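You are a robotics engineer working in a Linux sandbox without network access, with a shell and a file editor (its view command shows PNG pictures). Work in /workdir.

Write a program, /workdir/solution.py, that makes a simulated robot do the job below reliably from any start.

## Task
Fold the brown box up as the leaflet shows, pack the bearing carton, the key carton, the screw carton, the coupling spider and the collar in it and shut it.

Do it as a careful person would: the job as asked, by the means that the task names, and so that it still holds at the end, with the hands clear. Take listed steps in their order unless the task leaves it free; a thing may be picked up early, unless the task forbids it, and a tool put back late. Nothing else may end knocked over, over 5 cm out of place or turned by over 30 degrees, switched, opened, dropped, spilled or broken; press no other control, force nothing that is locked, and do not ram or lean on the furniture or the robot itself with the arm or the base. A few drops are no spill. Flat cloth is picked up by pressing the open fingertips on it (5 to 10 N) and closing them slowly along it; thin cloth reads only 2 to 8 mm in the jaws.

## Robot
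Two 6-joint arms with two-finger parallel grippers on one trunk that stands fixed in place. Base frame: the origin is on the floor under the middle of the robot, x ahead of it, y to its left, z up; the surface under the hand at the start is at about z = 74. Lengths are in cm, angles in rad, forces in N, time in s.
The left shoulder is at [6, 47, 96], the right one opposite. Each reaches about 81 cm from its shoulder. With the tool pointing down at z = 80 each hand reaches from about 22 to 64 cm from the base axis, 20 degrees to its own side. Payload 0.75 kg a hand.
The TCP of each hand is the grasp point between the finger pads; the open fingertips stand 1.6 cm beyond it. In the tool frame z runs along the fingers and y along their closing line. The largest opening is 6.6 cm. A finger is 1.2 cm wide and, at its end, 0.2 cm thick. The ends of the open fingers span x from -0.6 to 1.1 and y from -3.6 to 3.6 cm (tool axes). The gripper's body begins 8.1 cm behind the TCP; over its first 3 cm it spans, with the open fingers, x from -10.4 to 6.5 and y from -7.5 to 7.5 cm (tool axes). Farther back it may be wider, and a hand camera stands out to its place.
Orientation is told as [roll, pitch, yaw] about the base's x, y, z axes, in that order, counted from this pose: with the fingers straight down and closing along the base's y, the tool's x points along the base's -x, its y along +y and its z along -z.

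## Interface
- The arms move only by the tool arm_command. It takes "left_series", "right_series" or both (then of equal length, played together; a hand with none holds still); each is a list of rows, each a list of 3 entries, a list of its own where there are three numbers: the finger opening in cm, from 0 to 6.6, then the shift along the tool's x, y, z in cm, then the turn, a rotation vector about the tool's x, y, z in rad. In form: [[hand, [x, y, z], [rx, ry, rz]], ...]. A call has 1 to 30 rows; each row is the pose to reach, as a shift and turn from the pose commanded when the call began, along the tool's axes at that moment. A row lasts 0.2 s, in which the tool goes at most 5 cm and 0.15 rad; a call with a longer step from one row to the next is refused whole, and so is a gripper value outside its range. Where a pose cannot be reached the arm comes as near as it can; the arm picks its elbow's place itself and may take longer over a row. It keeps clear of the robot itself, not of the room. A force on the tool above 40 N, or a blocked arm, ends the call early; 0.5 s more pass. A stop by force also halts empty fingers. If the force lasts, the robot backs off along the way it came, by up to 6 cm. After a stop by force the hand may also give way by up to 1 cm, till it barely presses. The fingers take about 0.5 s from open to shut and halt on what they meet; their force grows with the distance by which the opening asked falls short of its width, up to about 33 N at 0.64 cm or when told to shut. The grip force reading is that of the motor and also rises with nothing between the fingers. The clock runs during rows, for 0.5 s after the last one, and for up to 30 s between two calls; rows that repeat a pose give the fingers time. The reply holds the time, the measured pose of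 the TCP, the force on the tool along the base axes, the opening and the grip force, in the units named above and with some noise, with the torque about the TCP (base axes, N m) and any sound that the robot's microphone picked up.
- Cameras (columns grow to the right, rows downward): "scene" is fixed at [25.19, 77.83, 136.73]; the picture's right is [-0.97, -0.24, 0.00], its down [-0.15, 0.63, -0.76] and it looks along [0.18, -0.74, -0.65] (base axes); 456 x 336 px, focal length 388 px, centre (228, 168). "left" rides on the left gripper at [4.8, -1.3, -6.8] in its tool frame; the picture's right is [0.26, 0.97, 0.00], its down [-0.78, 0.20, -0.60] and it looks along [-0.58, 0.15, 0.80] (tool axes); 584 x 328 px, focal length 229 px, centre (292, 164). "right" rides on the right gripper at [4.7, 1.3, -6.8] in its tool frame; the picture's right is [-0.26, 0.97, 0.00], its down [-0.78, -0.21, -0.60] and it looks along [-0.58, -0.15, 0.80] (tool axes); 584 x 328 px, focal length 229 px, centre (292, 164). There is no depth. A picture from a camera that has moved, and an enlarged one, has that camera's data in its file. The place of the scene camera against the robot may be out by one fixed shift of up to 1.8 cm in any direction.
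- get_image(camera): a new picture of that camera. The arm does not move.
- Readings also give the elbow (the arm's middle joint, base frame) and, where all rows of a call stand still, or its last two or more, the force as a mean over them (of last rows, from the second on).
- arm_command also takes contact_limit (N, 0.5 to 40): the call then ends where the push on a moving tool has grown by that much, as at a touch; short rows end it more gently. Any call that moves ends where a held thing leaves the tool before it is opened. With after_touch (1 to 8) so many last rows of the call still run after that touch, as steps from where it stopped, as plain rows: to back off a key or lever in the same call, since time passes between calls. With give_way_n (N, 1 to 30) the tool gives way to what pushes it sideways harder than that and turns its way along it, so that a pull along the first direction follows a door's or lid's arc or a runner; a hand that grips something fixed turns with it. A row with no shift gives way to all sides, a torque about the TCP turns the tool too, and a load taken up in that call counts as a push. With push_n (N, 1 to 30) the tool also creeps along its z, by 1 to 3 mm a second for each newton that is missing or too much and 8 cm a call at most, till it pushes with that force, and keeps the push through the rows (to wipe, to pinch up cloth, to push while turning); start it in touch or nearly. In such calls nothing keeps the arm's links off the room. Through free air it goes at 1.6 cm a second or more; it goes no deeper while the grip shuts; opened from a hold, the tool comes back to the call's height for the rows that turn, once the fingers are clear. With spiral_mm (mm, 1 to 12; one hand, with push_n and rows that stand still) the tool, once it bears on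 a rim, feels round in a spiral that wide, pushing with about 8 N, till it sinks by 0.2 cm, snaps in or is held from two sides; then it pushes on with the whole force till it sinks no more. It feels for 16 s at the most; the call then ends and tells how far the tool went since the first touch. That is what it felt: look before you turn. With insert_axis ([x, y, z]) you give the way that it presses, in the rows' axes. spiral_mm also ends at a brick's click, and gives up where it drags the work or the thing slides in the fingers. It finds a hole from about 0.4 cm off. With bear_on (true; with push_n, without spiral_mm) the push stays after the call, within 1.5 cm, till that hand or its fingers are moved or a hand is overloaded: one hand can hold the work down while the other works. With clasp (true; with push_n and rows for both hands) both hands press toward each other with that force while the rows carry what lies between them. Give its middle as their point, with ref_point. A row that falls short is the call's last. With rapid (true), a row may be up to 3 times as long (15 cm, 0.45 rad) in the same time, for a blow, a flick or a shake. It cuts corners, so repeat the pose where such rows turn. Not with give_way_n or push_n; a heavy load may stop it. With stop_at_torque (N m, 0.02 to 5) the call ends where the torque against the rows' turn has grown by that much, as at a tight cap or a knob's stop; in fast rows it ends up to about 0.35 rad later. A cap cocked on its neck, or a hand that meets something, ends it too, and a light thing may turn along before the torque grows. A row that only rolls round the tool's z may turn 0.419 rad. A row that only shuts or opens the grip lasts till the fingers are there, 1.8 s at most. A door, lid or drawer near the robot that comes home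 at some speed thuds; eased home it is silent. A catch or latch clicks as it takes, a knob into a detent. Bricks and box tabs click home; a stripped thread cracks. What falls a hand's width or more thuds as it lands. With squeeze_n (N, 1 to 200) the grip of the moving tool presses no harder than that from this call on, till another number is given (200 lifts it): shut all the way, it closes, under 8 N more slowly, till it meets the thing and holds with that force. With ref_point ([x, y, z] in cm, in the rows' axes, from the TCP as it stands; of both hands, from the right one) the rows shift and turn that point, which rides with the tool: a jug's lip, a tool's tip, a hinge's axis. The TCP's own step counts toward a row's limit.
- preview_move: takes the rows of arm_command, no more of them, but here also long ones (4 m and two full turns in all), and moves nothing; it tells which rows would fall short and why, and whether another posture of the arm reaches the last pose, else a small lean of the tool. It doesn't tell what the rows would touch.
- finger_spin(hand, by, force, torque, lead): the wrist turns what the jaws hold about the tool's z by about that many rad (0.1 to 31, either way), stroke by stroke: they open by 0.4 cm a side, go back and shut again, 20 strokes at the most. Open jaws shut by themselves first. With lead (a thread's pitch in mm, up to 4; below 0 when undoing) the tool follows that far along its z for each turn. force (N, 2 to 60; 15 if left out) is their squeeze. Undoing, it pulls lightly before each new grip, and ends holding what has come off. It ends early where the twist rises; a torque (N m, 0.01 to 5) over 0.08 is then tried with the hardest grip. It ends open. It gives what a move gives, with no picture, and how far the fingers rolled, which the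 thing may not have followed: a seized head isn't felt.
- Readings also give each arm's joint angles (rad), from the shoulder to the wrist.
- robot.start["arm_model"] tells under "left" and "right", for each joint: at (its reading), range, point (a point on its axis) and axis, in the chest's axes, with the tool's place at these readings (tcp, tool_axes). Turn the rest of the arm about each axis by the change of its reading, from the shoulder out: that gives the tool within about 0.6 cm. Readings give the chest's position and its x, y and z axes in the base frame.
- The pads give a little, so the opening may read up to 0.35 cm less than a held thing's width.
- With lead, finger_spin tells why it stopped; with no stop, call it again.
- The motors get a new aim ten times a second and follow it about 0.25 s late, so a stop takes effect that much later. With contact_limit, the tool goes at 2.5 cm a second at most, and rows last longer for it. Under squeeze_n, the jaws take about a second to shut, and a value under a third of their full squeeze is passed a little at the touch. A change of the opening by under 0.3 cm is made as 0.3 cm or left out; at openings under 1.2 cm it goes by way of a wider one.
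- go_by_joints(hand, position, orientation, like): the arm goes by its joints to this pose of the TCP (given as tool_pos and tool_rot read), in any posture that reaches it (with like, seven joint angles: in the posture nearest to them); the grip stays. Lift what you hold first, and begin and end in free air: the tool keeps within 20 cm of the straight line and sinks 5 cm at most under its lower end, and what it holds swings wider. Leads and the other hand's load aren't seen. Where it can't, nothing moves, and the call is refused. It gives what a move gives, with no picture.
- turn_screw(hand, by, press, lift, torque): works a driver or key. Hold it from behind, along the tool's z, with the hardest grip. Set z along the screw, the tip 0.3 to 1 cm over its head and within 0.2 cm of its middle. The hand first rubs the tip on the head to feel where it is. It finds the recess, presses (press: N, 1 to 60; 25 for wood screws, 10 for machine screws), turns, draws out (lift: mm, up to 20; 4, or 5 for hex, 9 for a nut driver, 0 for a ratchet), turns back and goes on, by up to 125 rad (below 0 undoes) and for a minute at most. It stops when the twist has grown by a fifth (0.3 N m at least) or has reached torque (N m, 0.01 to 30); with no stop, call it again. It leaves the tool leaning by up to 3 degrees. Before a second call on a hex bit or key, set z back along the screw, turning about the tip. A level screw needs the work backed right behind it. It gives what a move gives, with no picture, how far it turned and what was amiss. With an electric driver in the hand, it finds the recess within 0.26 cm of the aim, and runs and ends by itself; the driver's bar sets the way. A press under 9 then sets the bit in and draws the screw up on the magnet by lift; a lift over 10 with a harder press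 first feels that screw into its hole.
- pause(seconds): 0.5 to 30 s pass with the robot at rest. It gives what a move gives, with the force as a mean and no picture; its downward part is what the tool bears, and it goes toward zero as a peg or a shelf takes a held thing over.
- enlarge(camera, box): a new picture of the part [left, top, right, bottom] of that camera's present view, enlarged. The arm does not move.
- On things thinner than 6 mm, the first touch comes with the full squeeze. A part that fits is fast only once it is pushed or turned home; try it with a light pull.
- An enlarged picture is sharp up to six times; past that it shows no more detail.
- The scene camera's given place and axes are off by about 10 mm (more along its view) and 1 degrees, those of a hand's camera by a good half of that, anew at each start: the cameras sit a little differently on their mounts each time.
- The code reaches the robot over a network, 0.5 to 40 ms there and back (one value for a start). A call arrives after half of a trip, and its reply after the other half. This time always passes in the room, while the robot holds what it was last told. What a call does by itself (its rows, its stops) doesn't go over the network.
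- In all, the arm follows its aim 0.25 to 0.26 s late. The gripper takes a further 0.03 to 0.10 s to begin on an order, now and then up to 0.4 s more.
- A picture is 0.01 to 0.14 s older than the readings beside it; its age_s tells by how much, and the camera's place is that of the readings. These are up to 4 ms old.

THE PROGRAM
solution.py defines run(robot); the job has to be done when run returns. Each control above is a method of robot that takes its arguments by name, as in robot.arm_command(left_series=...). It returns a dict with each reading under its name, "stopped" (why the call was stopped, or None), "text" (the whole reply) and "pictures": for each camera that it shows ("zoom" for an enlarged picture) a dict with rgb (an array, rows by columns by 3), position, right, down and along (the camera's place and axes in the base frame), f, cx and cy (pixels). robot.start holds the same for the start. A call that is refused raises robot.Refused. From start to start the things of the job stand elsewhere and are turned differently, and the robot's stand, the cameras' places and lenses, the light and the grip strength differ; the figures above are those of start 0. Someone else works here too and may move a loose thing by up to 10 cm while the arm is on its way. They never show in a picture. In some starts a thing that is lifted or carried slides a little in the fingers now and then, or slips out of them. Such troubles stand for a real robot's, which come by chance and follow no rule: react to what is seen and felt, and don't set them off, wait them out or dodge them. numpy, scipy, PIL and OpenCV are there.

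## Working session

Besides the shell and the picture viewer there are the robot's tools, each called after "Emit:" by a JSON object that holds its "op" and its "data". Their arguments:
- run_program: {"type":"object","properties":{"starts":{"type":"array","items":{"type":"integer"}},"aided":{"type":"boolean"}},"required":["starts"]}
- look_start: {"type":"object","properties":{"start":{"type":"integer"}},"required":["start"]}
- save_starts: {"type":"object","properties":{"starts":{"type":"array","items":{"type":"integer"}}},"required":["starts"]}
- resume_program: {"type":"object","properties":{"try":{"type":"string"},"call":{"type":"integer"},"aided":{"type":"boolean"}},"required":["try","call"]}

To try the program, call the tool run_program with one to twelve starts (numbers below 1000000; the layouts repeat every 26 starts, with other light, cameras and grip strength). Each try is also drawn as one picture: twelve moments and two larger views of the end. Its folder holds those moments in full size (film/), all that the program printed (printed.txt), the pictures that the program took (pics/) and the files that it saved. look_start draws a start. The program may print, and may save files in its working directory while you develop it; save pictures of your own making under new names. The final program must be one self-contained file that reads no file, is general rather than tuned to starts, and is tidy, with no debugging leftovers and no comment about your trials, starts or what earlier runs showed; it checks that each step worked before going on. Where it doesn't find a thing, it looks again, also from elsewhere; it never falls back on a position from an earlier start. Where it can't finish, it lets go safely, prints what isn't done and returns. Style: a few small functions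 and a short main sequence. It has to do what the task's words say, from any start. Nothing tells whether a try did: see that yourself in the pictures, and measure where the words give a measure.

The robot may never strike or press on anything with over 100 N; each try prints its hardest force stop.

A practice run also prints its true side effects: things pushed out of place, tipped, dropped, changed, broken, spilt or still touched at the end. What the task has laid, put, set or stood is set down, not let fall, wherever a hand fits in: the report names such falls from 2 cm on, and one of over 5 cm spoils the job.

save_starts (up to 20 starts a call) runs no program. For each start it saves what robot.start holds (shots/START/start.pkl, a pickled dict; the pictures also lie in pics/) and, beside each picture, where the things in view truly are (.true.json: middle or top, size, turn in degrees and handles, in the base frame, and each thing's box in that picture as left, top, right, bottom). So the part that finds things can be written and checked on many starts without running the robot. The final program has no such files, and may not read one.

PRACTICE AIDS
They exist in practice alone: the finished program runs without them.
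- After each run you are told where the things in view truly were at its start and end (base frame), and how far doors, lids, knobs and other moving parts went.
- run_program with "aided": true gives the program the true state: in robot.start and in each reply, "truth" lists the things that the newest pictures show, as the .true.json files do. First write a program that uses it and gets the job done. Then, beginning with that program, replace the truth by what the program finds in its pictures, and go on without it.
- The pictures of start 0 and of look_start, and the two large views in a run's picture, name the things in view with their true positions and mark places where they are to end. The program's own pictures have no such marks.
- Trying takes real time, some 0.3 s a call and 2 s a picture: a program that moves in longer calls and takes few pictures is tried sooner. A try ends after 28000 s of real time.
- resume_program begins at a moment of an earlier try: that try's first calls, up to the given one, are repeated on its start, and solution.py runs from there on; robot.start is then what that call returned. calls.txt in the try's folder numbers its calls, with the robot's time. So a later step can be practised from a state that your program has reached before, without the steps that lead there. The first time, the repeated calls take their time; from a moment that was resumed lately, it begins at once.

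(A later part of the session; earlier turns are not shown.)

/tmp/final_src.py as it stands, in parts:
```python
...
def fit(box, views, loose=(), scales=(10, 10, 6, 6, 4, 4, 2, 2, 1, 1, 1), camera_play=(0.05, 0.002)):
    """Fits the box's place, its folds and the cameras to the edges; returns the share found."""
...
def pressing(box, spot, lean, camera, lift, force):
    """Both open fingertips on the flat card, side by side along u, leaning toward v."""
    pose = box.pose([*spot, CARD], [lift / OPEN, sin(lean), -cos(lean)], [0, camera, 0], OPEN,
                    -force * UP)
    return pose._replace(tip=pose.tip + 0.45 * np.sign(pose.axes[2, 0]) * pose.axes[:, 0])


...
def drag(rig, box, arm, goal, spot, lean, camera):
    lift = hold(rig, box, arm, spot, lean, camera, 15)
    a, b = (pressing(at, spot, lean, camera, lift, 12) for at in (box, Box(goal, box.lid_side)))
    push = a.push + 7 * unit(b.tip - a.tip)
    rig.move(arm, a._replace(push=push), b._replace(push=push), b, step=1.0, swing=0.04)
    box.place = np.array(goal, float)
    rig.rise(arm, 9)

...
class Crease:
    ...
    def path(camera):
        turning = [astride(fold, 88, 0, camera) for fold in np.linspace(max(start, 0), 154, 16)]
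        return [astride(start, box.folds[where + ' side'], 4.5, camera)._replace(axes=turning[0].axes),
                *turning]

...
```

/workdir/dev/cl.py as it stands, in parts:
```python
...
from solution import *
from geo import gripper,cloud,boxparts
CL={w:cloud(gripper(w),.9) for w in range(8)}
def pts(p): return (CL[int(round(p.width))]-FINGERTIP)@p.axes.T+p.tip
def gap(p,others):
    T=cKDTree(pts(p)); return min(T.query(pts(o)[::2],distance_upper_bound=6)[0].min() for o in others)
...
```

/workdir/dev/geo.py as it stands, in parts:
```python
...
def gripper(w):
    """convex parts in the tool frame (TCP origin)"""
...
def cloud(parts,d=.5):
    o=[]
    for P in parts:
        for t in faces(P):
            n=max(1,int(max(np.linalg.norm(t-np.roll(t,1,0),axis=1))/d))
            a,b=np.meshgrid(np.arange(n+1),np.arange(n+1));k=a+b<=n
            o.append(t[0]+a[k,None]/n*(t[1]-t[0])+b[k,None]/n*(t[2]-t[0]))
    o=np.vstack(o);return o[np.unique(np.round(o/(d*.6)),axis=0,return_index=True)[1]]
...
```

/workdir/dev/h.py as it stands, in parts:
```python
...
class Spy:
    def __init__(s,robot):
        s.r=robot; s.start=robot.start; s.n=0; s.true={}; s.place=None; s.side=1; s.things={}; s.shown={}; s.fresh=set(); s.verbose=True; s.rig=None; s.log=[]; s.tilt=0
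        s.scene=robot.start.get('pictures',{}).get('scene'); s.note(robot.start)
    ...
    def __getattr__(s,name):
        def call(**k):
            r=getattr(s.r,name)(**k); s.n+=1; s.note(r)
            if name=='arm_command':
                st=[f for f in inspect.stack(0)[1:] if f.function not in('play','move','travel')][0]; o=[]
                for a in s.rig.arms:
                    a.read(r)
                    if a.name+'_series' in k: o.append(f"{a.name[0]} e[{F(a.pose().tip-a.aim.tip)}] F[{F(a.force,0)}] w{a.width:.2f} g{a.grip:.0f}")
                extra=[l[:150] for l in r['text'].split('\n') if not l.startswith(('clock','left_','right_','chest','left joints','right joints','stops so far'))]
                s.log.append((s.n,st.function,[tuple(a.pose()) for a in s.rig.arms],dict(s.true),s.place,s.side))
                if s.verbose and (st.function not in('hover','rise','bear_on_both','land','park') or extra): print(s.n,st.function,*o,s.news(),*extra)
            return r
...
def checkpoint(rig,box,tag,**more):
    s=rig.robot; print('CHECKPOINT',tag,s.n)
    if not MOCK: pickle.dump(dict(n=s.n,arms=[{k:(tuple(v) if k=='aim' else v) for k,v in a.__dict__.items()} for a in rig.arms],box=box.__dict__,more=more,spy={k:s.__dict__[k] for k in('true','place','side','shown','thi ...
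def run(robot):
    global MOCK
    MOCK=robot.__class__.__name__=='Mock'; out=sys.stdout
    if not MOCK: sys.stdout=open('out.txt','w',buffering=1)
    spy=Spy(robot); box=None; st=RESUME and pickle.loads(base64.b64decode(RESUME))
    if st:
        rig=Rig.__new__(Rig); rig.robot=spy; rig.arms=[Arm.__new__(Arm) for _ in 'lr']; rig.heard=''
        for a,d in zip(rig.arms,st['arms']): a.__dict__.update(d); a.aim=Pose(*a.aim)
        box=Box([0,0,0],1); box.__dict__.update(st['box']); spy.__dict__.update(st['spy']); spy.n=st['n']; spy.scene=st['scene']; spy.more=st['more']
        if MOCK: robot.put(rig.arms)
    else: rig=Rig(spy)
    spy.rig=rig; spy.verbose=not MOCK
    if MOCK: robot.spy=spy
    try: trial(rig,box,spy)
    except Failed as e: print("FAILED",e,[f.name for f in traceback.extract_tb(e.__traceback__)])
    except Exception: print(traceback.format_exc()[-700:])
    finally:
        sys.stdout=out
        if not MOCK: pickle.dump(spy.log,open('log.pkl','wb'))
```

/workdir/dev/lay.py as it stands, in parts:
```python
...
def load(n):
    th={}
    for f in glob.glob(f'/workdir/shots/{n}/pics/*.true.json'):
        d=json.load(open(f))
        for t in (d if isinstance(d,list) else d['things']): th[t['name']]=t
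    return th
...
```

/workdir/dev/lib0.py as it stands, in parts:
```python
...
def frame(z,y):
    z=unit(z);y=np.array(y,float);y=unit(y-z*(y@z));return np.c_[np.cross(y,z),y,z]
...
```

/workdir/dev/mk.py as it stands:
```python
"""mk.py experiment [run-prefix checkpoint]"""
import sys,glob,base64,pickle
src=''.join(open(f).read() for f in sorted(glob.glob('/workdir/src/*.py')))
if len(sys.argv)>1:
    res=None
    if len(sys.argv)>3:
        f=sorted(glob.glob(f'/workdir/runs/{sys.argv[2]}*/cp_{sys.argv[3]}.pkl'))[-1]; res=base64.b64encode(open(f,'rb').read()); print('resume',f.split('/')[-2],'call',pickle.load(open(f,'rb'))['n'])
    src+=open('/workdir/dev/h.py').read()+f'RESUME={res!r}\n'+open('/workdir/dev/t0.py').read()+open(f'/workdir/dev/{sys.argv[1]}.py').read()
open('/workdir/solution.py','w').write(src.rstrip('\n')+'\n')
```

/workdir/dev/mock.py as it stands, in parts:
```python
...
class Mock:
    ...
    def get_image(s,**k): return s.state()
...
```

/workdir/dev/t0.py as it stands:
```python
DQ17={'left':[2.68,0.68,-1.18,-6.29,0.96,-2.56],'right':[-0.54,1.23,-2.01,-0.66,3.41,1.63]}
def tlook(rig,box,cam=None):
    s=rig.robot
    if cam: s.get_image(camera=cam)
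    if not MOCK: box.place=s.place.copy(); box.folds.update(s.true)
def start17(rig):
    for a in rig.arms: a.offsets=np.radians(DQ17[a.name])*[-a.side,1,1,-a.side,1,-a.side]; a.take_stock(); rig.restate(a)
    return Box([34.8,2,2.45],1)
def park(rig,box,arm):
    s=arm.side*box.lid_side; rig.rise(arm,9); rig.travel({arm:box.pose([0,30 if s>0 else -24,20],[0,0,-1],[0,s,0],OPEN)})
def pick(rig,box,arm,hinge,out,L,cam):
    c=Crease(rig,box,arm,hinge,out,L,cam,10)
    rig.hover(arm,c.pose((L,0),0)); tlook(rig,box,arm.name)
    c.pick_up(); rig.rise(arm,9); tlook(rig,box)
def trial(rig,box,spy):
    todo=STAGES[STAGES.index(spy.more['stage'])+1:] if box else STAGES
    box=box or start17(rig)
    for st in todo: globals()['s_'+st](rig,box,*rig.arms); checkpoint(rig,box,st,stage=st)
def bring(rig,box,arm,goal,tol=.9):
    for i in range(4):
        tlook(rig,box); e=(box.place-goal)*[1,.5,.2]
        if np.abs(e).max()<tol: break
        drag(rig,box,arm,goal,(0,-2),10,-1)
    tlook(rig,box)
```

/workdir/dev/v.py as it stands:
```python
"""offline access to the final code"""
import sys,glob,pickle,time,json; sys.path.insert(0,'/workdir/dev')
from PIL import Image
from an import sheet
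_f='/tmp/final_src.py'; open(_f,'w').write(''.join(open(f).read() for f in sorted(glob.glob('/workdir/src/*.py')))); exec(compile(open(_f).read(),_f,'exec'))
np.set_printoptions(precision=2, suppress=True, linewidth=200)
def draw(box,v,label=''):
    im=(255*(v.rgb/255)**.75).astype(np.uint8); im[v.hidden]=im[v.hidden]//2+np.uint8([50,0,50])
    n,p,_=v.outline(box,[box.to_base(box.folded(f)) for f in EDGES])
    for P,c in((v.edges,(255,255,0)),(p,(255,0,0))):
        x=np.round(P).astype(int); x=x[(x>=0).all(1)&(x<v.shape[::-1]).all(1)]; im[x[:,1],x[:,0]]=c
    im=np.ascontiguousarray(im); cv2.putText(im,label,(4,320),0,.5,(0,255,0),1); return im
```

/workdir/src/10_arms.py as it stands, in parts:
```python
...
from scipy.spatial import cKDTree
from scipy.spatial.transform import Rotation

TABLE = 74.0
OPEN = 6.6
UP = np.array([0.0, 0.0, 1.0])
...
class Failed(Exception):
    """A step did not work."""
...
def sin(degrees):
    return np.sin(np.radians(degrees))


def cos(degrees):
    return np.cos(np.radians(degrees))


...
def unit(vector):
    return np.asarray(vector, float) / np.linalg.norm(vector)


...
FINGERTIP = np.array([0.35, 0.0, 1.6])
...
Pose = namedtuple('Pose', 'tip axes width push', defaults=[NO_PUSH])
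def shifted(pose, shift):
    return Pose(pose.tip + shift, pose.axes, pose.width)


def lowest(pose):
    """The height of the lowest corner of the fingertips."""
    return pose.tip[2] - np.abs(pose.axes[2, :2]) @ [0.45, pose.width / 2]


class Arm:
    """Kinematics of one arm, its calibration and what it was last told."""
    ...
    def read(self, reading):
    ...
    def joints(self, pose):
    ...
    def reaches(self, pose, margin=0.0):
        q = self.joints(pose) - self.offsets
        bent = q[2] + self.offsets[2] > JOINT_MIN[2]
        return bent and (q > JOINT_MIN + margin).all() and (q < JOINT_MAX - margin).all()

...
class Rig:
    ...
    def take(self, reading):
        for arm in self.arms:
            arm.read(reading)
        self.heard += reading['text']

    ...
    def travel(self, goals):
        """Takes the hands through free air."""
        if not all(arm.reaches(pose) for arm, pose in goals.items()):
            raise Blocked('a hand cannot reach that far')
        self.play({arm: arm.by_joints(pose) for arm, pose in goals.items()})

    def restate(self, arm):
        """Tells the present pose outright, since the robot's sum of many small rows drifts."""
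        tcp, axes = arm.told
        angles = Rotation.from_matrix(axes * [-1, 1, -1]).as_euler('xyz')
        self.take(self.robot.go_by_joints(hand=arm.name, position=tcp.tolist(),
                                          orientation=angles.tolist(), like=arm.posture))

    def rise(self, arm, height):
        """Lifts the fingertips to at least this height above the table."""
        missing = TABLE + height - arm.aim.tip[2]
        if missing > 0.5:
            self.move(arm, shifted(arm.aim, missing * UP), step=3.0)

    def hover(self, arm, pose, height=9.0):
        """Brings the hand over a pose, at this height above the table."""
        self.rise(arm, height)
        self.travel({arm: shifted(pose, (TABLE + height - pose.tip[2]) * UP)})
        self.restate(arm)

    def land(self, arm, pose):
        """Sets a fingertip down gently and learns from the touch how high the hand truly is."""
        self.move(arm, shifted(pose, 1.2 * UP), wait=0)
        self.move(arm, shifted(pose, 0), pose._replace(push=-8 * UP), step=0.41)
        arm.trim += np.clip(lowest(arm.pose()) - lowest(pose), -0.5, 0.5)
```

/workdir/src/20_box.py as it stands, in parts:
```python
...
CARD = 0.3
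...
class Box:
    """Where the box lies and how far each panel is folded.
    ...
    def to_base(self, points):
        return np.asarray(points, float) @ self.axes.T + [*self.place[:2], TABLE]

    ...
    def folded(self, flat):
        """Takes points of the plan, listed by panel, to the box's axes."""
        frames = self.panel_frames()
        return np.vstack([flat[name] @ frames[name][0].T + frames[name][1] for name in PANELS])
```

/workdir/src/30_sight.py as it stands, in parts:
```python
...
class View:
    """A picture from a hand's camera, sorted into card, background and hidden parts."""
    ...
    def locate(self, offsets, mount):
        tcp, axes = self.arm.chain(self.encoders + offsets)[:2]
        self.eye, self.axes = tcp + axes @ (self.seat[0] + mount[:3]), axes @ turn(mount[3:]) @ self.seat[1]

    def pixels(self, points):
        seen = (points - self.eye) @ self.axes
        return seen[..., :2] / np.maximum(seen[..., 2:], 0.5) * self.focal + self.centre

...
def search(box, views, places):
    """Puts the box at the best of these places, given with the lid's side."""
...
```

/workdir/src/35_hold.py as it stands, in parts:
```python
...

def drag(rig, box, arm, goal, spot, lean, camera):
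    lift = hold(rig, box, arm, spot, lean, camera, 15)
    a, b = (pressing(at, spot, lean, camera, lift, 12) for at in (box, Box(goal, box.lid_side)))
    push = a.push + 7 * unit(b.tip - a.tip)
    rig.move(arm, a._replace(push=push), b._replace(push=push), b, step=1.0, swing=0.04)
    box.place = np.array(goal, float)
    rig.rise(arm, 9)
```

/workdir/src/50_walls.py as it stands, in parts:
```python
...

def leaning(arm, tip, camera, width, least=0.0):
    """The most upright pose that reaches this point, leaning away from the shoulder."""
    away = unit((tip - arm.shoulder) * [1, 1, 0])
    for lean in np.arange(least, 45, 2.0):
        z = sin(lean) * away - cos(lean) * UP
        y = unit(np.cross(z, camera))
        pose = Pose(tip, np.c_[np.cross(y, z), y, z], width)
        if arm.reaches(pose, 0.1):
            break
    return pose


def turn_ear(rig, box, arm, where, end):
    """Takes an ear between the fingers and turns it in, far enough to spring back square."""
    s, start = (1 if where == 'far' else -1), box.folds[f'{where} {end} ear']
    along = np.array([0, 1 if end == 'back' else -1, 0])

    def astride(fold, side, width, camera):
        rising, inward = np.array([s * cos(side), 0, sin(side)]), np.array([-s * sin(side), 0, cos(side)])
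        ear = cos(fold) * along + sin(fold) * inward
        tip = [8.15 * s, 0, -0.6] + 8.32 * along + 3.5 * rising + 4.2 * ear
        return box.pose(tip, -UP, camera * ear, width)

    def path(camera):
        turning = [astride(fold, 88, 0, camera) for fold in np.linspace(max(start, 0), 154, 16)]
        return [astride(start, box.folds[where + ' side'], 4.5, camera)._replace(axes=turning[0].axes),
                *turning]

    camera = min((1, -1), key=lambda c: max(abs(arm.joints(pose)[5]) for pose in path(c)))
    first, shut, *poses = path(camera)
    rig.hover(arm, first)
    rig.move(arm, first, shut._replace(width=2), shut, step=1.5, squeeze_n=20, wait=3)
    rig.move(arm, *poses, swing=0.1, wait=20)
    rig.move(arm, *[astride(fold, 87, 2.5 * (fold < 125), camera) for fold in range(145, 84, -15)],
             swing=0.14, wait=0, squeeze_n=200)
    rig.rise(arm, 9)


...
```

View /workdir/view/a.png

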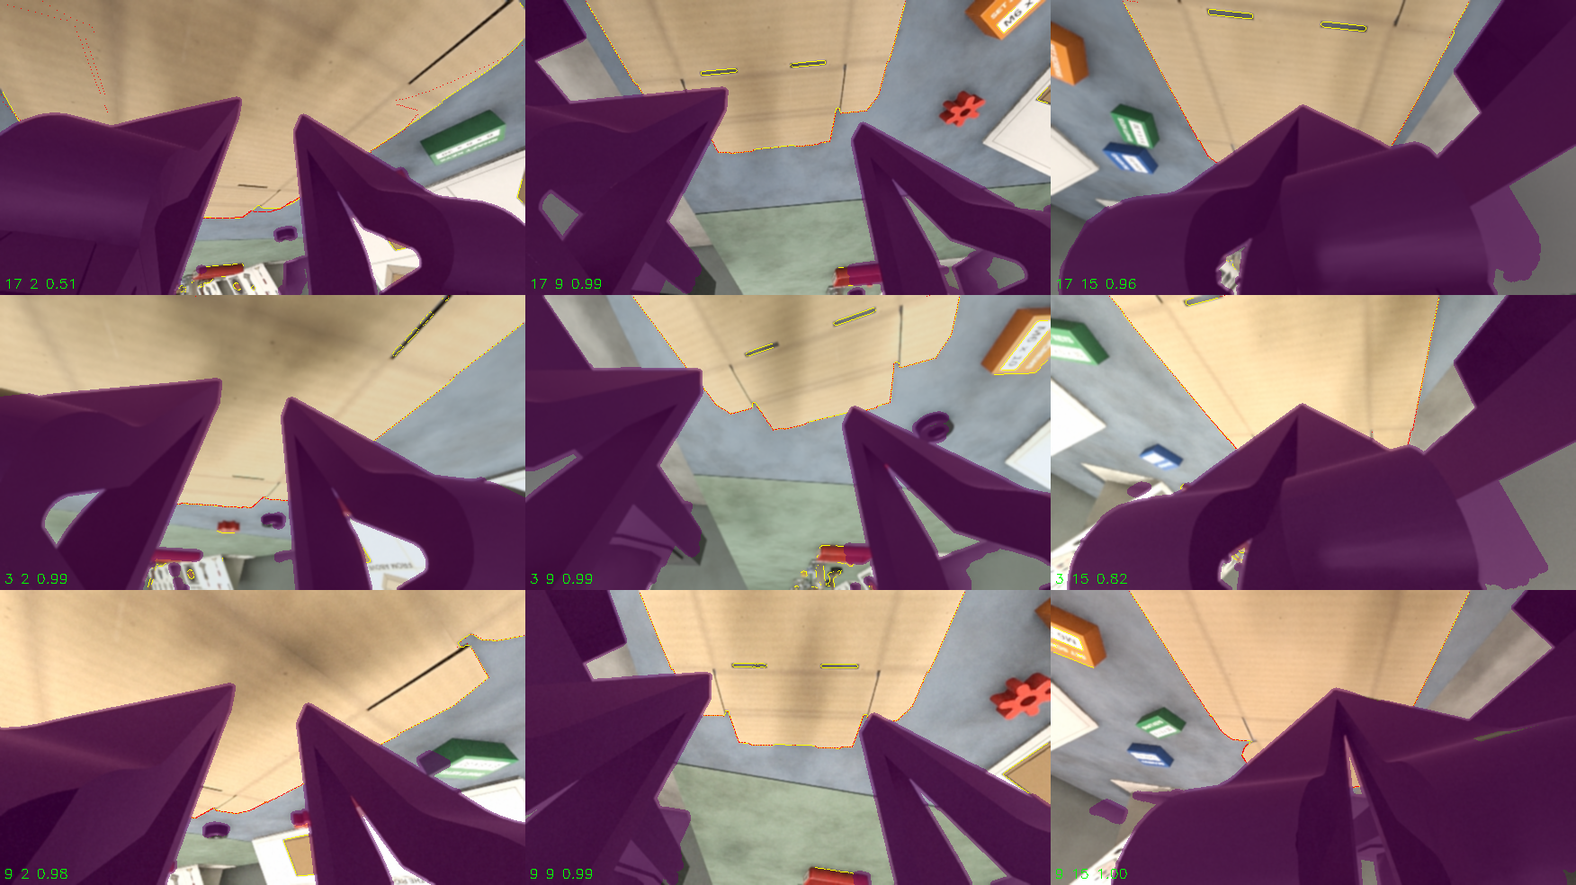

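```bash
cd /workdir; df -h . | tail -1; du -sh runs; cat > src/32_look.py <<'E'


# ------------------------------------------------------------------------------------- looking

def looking(arm, point, heading, distance, tilt=0.0, roll=0.0):
    """A pose whose camera sees the point beyond the open fingers, facing along the heading."""
    axes = Rotation.from_euler('xyz', [roll, tilt, heading], degrees=True).as_matrix() * [-1, 1, -1]
    sight = [4.4, -1.3 * arm.side, -8.4] + distance * np.array([-0.33, 0.09 * arm.side, 0.94])
    return Pose(point - axes @ sight, axes, OPEN)


def resting(arm):
    return Pose(np.array([32.0, 42.0 * arm.side, TABLE + 24]), np.diag([-1.0, 1.0, -1.0]), OPEN)


def take_view(rig, arm):
    reading = rig.robot.get_image(camera=arm.name)
    rig.take(reading)
    return View(arm, reading['pictures'][arm.name])


def around(box, distance, step, angle):
    shifts, turns = np.arange(-distance, distance + 0.1, step), np.arange(-angle, angle + 1, 5 * step)
    return [(*(box.place + change), box.lid_side) for change in product(shifts, shifts, turns)]


def spot_blank(box, view):
    """Matches the flat blank in one view, however far off the camera is, and returns it or None."""
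    anywhere = list(product(range(24, 55, 3), range(-30, 31, 3), range(-90, 90, 15), (1, -1)))
    for places in (around(box, 0, 1, 0), around(box, 9, 1.5, 15), anywhere):
        seen = Box(box.place, box.lid_side)
        view.locate(view.arm.offsets, view.arm.mount)
        search(seen, [view], places)
        share = fit(seen, [view], (), (20, 20, 12, 12, 8, 8, 5, 3, 2, 1, 1, 1), (1.5, 0.06))
        if share > 0.8 and view.found > 200:
            return seen
    return None


def adjust(rig, box, views):
    """Fits joint offsets, camera mounts and the blank's place; returns the worst view's miss."""
    play = np.tile(np.repeat([0.06, 0.06, 0.4, 0.01], 3), 2)

    def misses(values):
        box.place[:] = values[24:]
        for arm, (offsets, mount) in zip(rig.arms, values[:24].reshape(2, 2, 6).copy()):
            arm.offsets, arm.mount = offsets, mount
        for view in views:
            view.locate(view.arm.offsets, view.arm.mount)
            yield (((view.pixels(box.to_base(view.marks)) - view.targets) * view.across).sum(1) * view.weights)[::4]

    values = np.concatenate([np.r_[arm.offsets, arm.mount] for arm in rig.arms] + [box.place])
    values = least_squares(lambda x: np.concatenate([*misses(x), 2 * x[:24] / play]), values, max_nfev=6).x
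    worst = max(np.sqrt(np.mean(miss ** 2)) for miss in misses(values))
    for arm in rig.arms:
        arm.aim = arm.pose()
    return worst


def viewpoints(arm, box, count):
    """Varied poses from which this hand sees the blank."""
    poses = []
    for along, heading, distance, tilt, roll in 2 * qmc.Halton(5, scramble=False).random(400) - 1:
        point = box.to_base([0, 7 + 20 * along, 0])
        pose = looking(arm, point, 180 * heading, 34 + 8 * distance, 25 * tilt, 25 * roll)
        x, y, z = pose.tip
        if arm.reaches(pose, 0.2) and 22 < x < 50 and y * arm.side > -12 and z > TABLE + 16:
            poses.append(pose)
    return sorted(poses[:count], key=lambda pose: arm.joints(pose)[5])


def calibrate(rig):
    """Finds the flat blank and learns from its outline where the hands and cameras truly are."""
    box = Box([36, 0, 0], 1)
    for distance in (46, 52, 40):
        views = []
        for arm in rig.arms:
            rig.travel({other: resting(other) for other in rig.arms})
            poses, looks = [looking(arm, [36, 4 * arm.side, TABLE], 0, distance, 10)], 0
            while poses:
                rig.travel({arm: poses.pop(0)})
                rig.restate(arm)
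                view = take_view(rig, arm)
                seen = spot_blank(box, view)
                if seen:
                    box = box if views else seen
                    views.append(view)
                    miss = adjust(rig, box, views)
                looks += 1
                if looks == 1:
                    poses = viewpoints(arm, box, 12)
        if all(sum(view.arm is arm for view in views) > 5 for arm in rig.arms) and miss < 1.5:
            print('calibrated', len(views), miss)
            return box
    raise Failed('the flat box was not found')


def watching(box, arm, more=0.0):
    """Where a hand waits, with a good view of its end of the box."""
    end = arm.side * box.lid_side
    return looking(arm, box.to_base([0, 22 if end > 0 else -11, 0]), -90 * arm.side + more, 33 + more / 4)


def look(rig, box, *loose):
    """Stands back and measures where the box lies and how far the loose panels are folded."""
    for more in (0, 25, -15):
        for arm in rig.arms:
            rig.rise(arm, 10)
        rig.travel({arm: watching(box, arm, more) for arm in rig.arms})
        views = [take_view(rig, arm) for arm in rig.arms]
        share = fit(box, views, loose)
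        print('look', share, box.place)
        if share > 0.7:
            return
E
sed -i 's/^from scipy.spatial.transform import Rotation/&\nfrom scipy.stats import qmc/' src/10_arms.py
python - <<'E'
s=open('/workdir/dev/h.py').read()
s=s.replace("s.log=[]; s.tilt=0","s.log=[]; s.tilt=0; s.pics=[]; s.box=None")
s=s.replace("""            if name=='arm_command':""","""            if name=='get_image' and k['camera']!='scene' and not MOCK:
                a=s.rig.arms[k['camera']=='right']; fr=inspect.stack(0)[1:]; b=next((f.frame.f_locals['box'] for f in fr if f.frame.f_locals.get('box')),None)
                s.pics.append(dict(n=s.n,hand=a.name,reading={k_:v for k_,v in r.items() if k_ not in('pictures','text')},pic={k_:v for k_,v in r['pictures'][a.name].items() if k_!='rgb'},cal=(a.offsets.copy(),a.mount.copy(),a.card_shade.copy()),box=b and (b.place.copy(),b.lid_side,dict(b.folds)),true=(s.place,s.side,dict(s.true),set(s.fresh)),by=[f.function for f in fr[1:5]]))
            if name=='arm_command':""")
s=s.replace("pickle.dump(spy.log,open('log.pkl','wb'))","pickle.dump(spy.log,open('log.pkl','wb')); pickle.dump(spy.pics,open('pics.pkl','wb'))")
open('/workdir/dev/h.py','w').write(s)
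E
cat > dev/t5.py <<'E'
def trial(rig,box,spy):
    spy.verbose=False
    box=calibrate(rig); print(box.place,box.lid_side,'true',spy.place,spy.side)
    for a in rig.arms: print(np.degrees(a.offsets),a.mount[:3],np.degrees(a.mount[3:]))
    checkpoint(rig,box,'cal')
    back,front=rig.arms[::box.lid_side]
    for i in range(4):
        look(rig,box); print('   err',box.place-spy.place)
        goal=np.array([34,-8*box.lid_side,0])
        if np.abs((box.place-goal)*[1,.5,.2]).max()<.9: break
        drag(rig,box,front,goal,(0,-2),10,-1); print('trim',front.trim)
E
python dev/mk.py t5; cat > /tmp/e.py <<'E'
import sys; sys.path.insert(0,'/workdir/dev')
from v import *
from lay import load
for n in range(26):
    st=pickle.load(open(f'/workdir/shots/{n}/start.pkl','rb')); arms=[Arm(k,st) for k in('left','right')]
    b=load(n)['brown box']; box=Box([*b['centre'][:2],(b['yaw']+90)%180-90],1 if abs(b['yaw'])<90 else -1)
    f=arms[::box.lid_side][1]
    print(n,box.place,[a.aim.tip.round() for a in arms],[len(viewpoints(a,box,99)) for a in arms],[int(a.reaches(p)) for a in arms for p in(resting(a),looking(a,[36,4*a.side,TABLE],0,52,10),watching(box,a))],f.reaches(pressing(box,(0,-2),10,-1,0,0)))
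E
python /tmp/e.py
```

```text
/dev/vda        252G  2.1G   80G   3% /
573M	runs
0 [36.3  5.6 20. ] [array([39., 25., 99.]), array([ 33., -10.,  97.])] [99, 73] [1, 0, 1, 1, 0, 1] True
1 [37.5  1.2 -2. ] [array([ 34.,  24., 103.]), array([ 35., -68., 100.])] [99, 92] [1, 0, 1, 1, 0, 1] True
2 [ 34.4 -11.4  13. ] [array([ 33.,  12., 101.]), array([ 32., -14., 101.])] [99, 99] [1, 0, 1, 1, 0, 1] True
3 [34.3  1.8 24. ] [array([ 34.,  10., 100.]), array([ 26., -13., 105.])] [99, 97] [1, 0, 1, 1, 0, 1] True
4 [39.3 -7.5 14. ] [array([33., 13., 98.]), array([ 31., -15., 102.])] [99, 99] [1, 0, 1, 1, 0, 1] True
5 [ 35.7 -12.9  28. ] [array([ 33.,  12., 101.]), array([ 36., -21., 103.])] [77, 99] [1, 0, 1, 1, 0, 1] True
6 [42.2 -0.7  3. ] [array([ 34.,  69., 103.]), array([ 42., -27.,  96.])] [99, 88] [1, 0, 1, 1, 0, 1] True
7 [34.   5.6 11. ] [array([ 34.,  24., 105.]), array([ 33., -11., 103.])] [99, 69] [1, 0, 1, 1, 0, 1] True
8 [35.  -2.5 22. ] [array([33., 13., 97.]), array([ 26., -12., 105.])] [99, 99] [1, 0, 1, 1, 0, 1] True
9 [35.6 10.2 10. ] [array([ 44.,  34., 100.]), array([ 28.,  -7., 103.])] [99, 55] [1, 0, 1, 1, 0, 1] False
10 [32.4 -3.9 12. ] [array([32., 14., 99.]), array([ 37., -18.,  99.])] [99, 99] [1, 0, 1, 1, 0, 1] True
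11 [ 34.2   8.4 -11. ] [array([ 36.,  21., 101.]), array([ 33., -11., 102.])] [99, 62] [1, 0, 1, 1, 0, 1] True
12 [ 32.3   9.3 -16. ] [array([ 38.,  29., 100.]), array([34., -5., 98.])] [99, 54] [1, 0, 1, 1, 0, 1] True
13 [36.4 -6.8 21. ] [array([ 34.,   6., 102.]), array([ 40., -29., 103.])] [99, 99] [1, 0, 1, 1, 0, 1] True
14 [ 33.2  -3.2 -14. ] [array([ 37.,  19., 101.]), array([ 32., -14., 102.])] [99, 99] [1, 0, 1, 1, 0, 1] True
15 [36.3  6.8 -7. ] [array([ 31.,  16., 103.]), array([ 34.,  -8., 100.])] [99, 66] [1, 0, 1, 1, 0, 1] True
16 [ 39.5 -15.6 -17. ] [array([ 34.,   9., 102.]), array([ 34., -23., 103.])] [66, 99] [1, 0, 1, 1, 0, 1] True
17 [34.8  2.   2. ] [array([ 37.,  19., 100.]), array([ 32., -13.,  98.])] [99, 90] [1, 0, 1, 1, 0, 1] True
18 [ 39.3 -13.1  16. ] [array([34.,  8., 97.]), array([ 41., -29., 101.])] [99, 99] [1, 0, 1, 1, 0, 1] True
19 [ 36.  -11.9   9. ] [array([34.,  8., 97.]), array([ 37., -19., 101.])] [99, 99] [1, 0, 1, 1, 0, 1] True
20 [ 39.   -7.5 -12. ] [array([ 32.,  14., 103.]), array([ 31., -17., 104.])] [59, 99] [1, 0, 1, 1, 0, 1] False
21 [ 33.5  -8.6 -12. ] [array([32., 13., 98.]), array([ 35., -22.,  97.])] [99, 99] [1, 0, 1, 1, 0, 1] True
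22 [35.2  4.2 28. ] [array([36., 21., 96.]), array([ 33., -71., 104.])] [99, 87] [1, 0, 1, 1, 0, 1] True
23 [32.2  2.  -9. ] [array([ 35.,  22., 100.]), array([34., -6., 97.])] [99, 91] [1, 0, 1, 1, 0, 1] True
24 [35.1 17.  29. ] [array([ 38.,  27., 102.]), array([35., -3., 98.])] [99, 27] [1, 0, 1, 1, 0, 0] False
25 [38.2 -9.8 14. ] [array([ 32.,  14., 103.]), array([ 32., -14., 103.])] [99, 99] [1, 0, 1, 1, 0, 1] True
```

```bash
cd /workdir; python - <<'E'
s=open('src/35_hold.py').read()
s=s[:s.index('def drag(')]+'''def leaning(arm, tip, camera):
    """The most upright pose of the shut hand that reaches this point."""
    away = unit((tip - arm.shoulder) * [1, 1, 0])
    for lean in range(0, 42, 2):
        z = sin(lean) * away - cos(lean) * UP
        y = unit(np.cross(z, camera))
        pose = Pose(tip, np.c_[np.cross(y, z), y, z], 0)
        if arm.reaches(pose, 0.05):
            break
    return shifted(pose, (tip[2] - lowest(pose)) * UP)


def drag(rig, box, goal):
    """Slides the box along the table under the fingertips of both hands."""
    places = [Box(place, box.lid_side) for place in np.linspace(
        box.place, goal, int(np.abs((goal - box.place) * [1, 1, 0.3]).max()) + 4)]
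    paths = {}
    for arm in rig.arms:
        end = arm.side * box.lid_side
        poses = [leaning(arm, at.to_base([0, 18 if end > 0 else -3, CARD]), [0, arm.side, 0]) for at in places]
        pull = 5.5 * unit(poses[-1].tip - poses[0].tip)
        rig.hover(arm, poses[0])
        rig.land(arm, poses[0])
        paths[arm] = ([poses[0]._replace(push=-15 * UP)] * 2
                      + [pose._replace(push=pull - 15 * UP) for pose in poses + poses[-1:]]
                      + [poses[-1]._replace(push=-8 * UP), poses[-1]])
    rig.play(paths)
    box.place = np.array(goal, float)
'''
open('src/35_hold.py','w').write(s)
s=open('src/50_walls.py').read()
s=s[:s.index('def leaning')]+s[s.index('def turn_ear'):]
open('src/50_walls.py','w').write(s)
s=open('src/32_look.py').read()
s=s.replace("for distance in (46, 52, 40):","for aside in (5, 15, 0):").replace("looking(arm, [36, 4 * arm.side, TABLE], 0, distance, 10)","looking(arm, [36, aside * arm.side, TABLE], 0, 40)")
open('src/32_look.py','w').write(s)
s=open('dev/t5.py').read()
s=s.replace("-8*box.lid_side","-8").replace("drag(rig,box,front,goal,(0,-2),10,-1); print('trim',front.trim)","drag(rig,box,goal); print('trim',[round(float(a.trim),2) for a in rig.arms])")
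open('dev/t5.py','w').write(s)
s=open('/tmp/e.py').read()
s=s[:s.index('    print(n')]+'''    from geo import gripper,cloud
    P=[leaning(a,box.to_base([0,18 if a.side*box.lid_side>0 else -3,.3]),[0,a.side,0]) for a in arms]; c=cloud(gripper(0),1.); C=[(c-FINGERTIP)@p.axes.T+p.tip for p in P]
    print(n,[int(a.reaches(p)) for a in arms for p in[looking(a,[36,k*a.side,TABLE],0,40) for k in(0,5,15)]],[a.joints(p)[[1,4]] for a,p in zip(arms,P)],'hands %.1f plat %.1f'%(cKDTree(C[0]).query(C[1])[0].min(),min(np.maximum(k[:,0]-18,k[:,2]-83.3).min() for k in C)))
'''
open('/tmp/e.py','w').write(s)
E
python /tmp/e.py; python dev/mk.py t5
```

```text
0 [0, 1, 1, 0, 1, 1] [array([0.43, 0.59]), array([1.11, 1.26])] hands 2.3 plat 4.6
1 [0, 1, 1, 0, 1, 1] [array([0.6 , 0.77]), array([0.96, 1.14])] hands 0.3 plat 11.9
2 [0, 1, 1, 0, 1, 1] [array([0.73, 0.9 ]), array([0.63, 0.8 ])] hands 0.2 plat 4.9
3 [0, 1, 1, 0, 1, 1] [array([0.45, 0.62]), array([0.95, 1.13])] hands 4.0 plat 1.5
4 [0, 1, 1, 0, 1, 1] [array([0.71, 0.88]), array([0.79, 0.97])] hands 0.5 plat 9.4
5 [0, 1, 1, 0, 1, 1] [array([0.76, 0.94]), array([0.64, 0.81])] hands 3.6 plat 1.7
6 [0, 1, 1, 0, 1, 1] [array([0.69, 0.86]), array([1.03, 1.21])] hands 0.3 plat 15.8
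7 [0, 1, 1, 0, 1, 1] [array([0.43, 0.59]), array([1.06, 1.25])] hands 0.3 plat 5.1
8 [0, 1, 1, 0, 1, 1] [array([0.54, 0.71]), array([0.84, 1.02])] hands 3.3 plat 2.8
9 [0, 1, 1, 0, 1, 1] [array([0.4 , 0.55]), array([1.13, 1.13])] hands 0.2 plat 7.0
10 [0, 1, 1, 0, 1, 1] [array([0.55, 0.72]), array([0.75, 0.92])] hands 0.3 plat 3.2
11 [0, 1, 1, 0, 1, 1] [array([0.5 , 0.67]), array([1.14, 1.29])] hands 0.3 plat 7.9
12 [0, 1, 1, 0, 1, 1] [array([0.49, 0.65]), array([1.13, 1.28])] hands 1.4 plat 5.8
13 [0, 1, 1, 0, 1, 1] [array([0.64, 0.81]), array([0.76, 0.94])] hands 2.9 plat 4.4
14 [0, 1, 1, 0, 1, 1] [array([0.67, 0.84]), array([0.76, 0.93])] hands 0.5 plat 7.0
15 [0, 1, 1, 0, 1, 1] [array([0.53, 0.7 ]), array([1.12, 1.27])] hands 0.3 plat 10.2
16 [0, 1, 1, 0, 1, 1] [array([1.11, 1.23]), array([0.62, 0.79])] hands 0.9 plat 13.1
17 [0, 1, 1, 0, 1, 1] [array([0.52, 0.69]), array([0.93, 1.12])] hands 0.3 plat 8.7
18 [0, 1, 1, 0, 1, 1] [array([0.83, 1.01]), array([0.69, 0.86])] hands 1.2 plat 8.8
19 [0, 1, 1, 0, 1, 1] [array([0.77, 0.95]), array([0.64, 0.81])] hands 0.4 plat 7.7
20 [0, 1, 1, 0, 1, 1] [array([1.1, 1.1]), array([0.47, 0.64])] hands 0.1 plat 9.8
21 [0, 1, 1, 0, 1, 1] [array([0.77, 0.95]), array([0.65, 0.82])] hands 0.3 plat 7.4
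22 [0, 1, 1, 0, 1, 1] [array([0.42, 0.58]), array([1.07, 1.26])] hands 3.6 plat 1.2
23 [0, 1, 1, 0, 1, 1] [array([0.54, 0.71]), array([0.88, 1.06])] hands 0.4 plat 6.2
24 [0, 1, 1, 0, 1, 1] [array([0.26, 0.4 ]), array([1.11, 0.63])] hands 2.4 plat 0.9
25 [0, 1, 1, 0, 1, 1] [array([0.74, 0.92]), array([0.72, 0.9 ])] hands 0.5 plat 8.3
```

```bash
cd /workdir; python - <<'E'
s=open('src/35_hold.py').read()
s=s.replace("for lean in range(0, 42, 2):","for lean in range(8, 42, 2):")
s=s.replace("""        end = arm.side * box.lid_side
        poses = [leaning(arm, at.to_base([0, 18 if end > 0 else -3, CARD]), [0, arm.side, 0]) for at in places]
""","""        spot, camera = ((2, 18), (0, arm.side, 0)) if arm.side == box.lid_side else ((0, -3), (-1, 0, 0))
        poses = [leaning(arm, at.to_base([*spot, CARD]), camera) for at in places]
""")
open('src/35_hold.py','w').write(s)
s=open('src/32_look.py').read()
s=s.replace("(5, 15, 0)","(6, 15, 10)")
open('src/32_look.py','w').write(s)
s=open('/tmp/e.py').read()
s=s.replace("leaning(a,box.to_base([0,18 if a.side*box.lid_side>0 else -3,.3]),[0,a.side,0])","leaning(a,box.to_base([2,18,.3]),[0,a.side,0]) if a.side*box.lid_side>0 else leaning(a,box.to_base([0,-3,.3]),[-1,0,0])")
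open('/tmp/e.py','w').write(s)
E
python /tmp/e.py | sed 's/.*hands//' | tr '\n' ';'; python dev/mk.py t5
```

```text
 3.9 plat 5.3; 4.1 plat 12.4; 4.4 plat 5.9; 4.1 plat 2.3; 4.2 plat 10.3; 4.1 plat 2.7; 4.2 plat 16.4; 4.3 plat 5.8; 3.9 plat 3.6; 4.5 plat 7.5; 4.5 plat 4.1; 3.3 plat 8.7; 3.1 plat 6.6; 3.9 plat 5.3; 3.4 plat 7.5; 3.7 plat 11.0; 3.6 plat 13.3; 4.4 plat 9.4; 4.1 plat 9.8; 4.5 plat 8.7; 4.1 plat 10.3; 3.6 plat 7.8; 4.5 plat 2.0; 3.8 plat 6.8; 6.8 plat 1.3; 4.2 plat 9.2;
```

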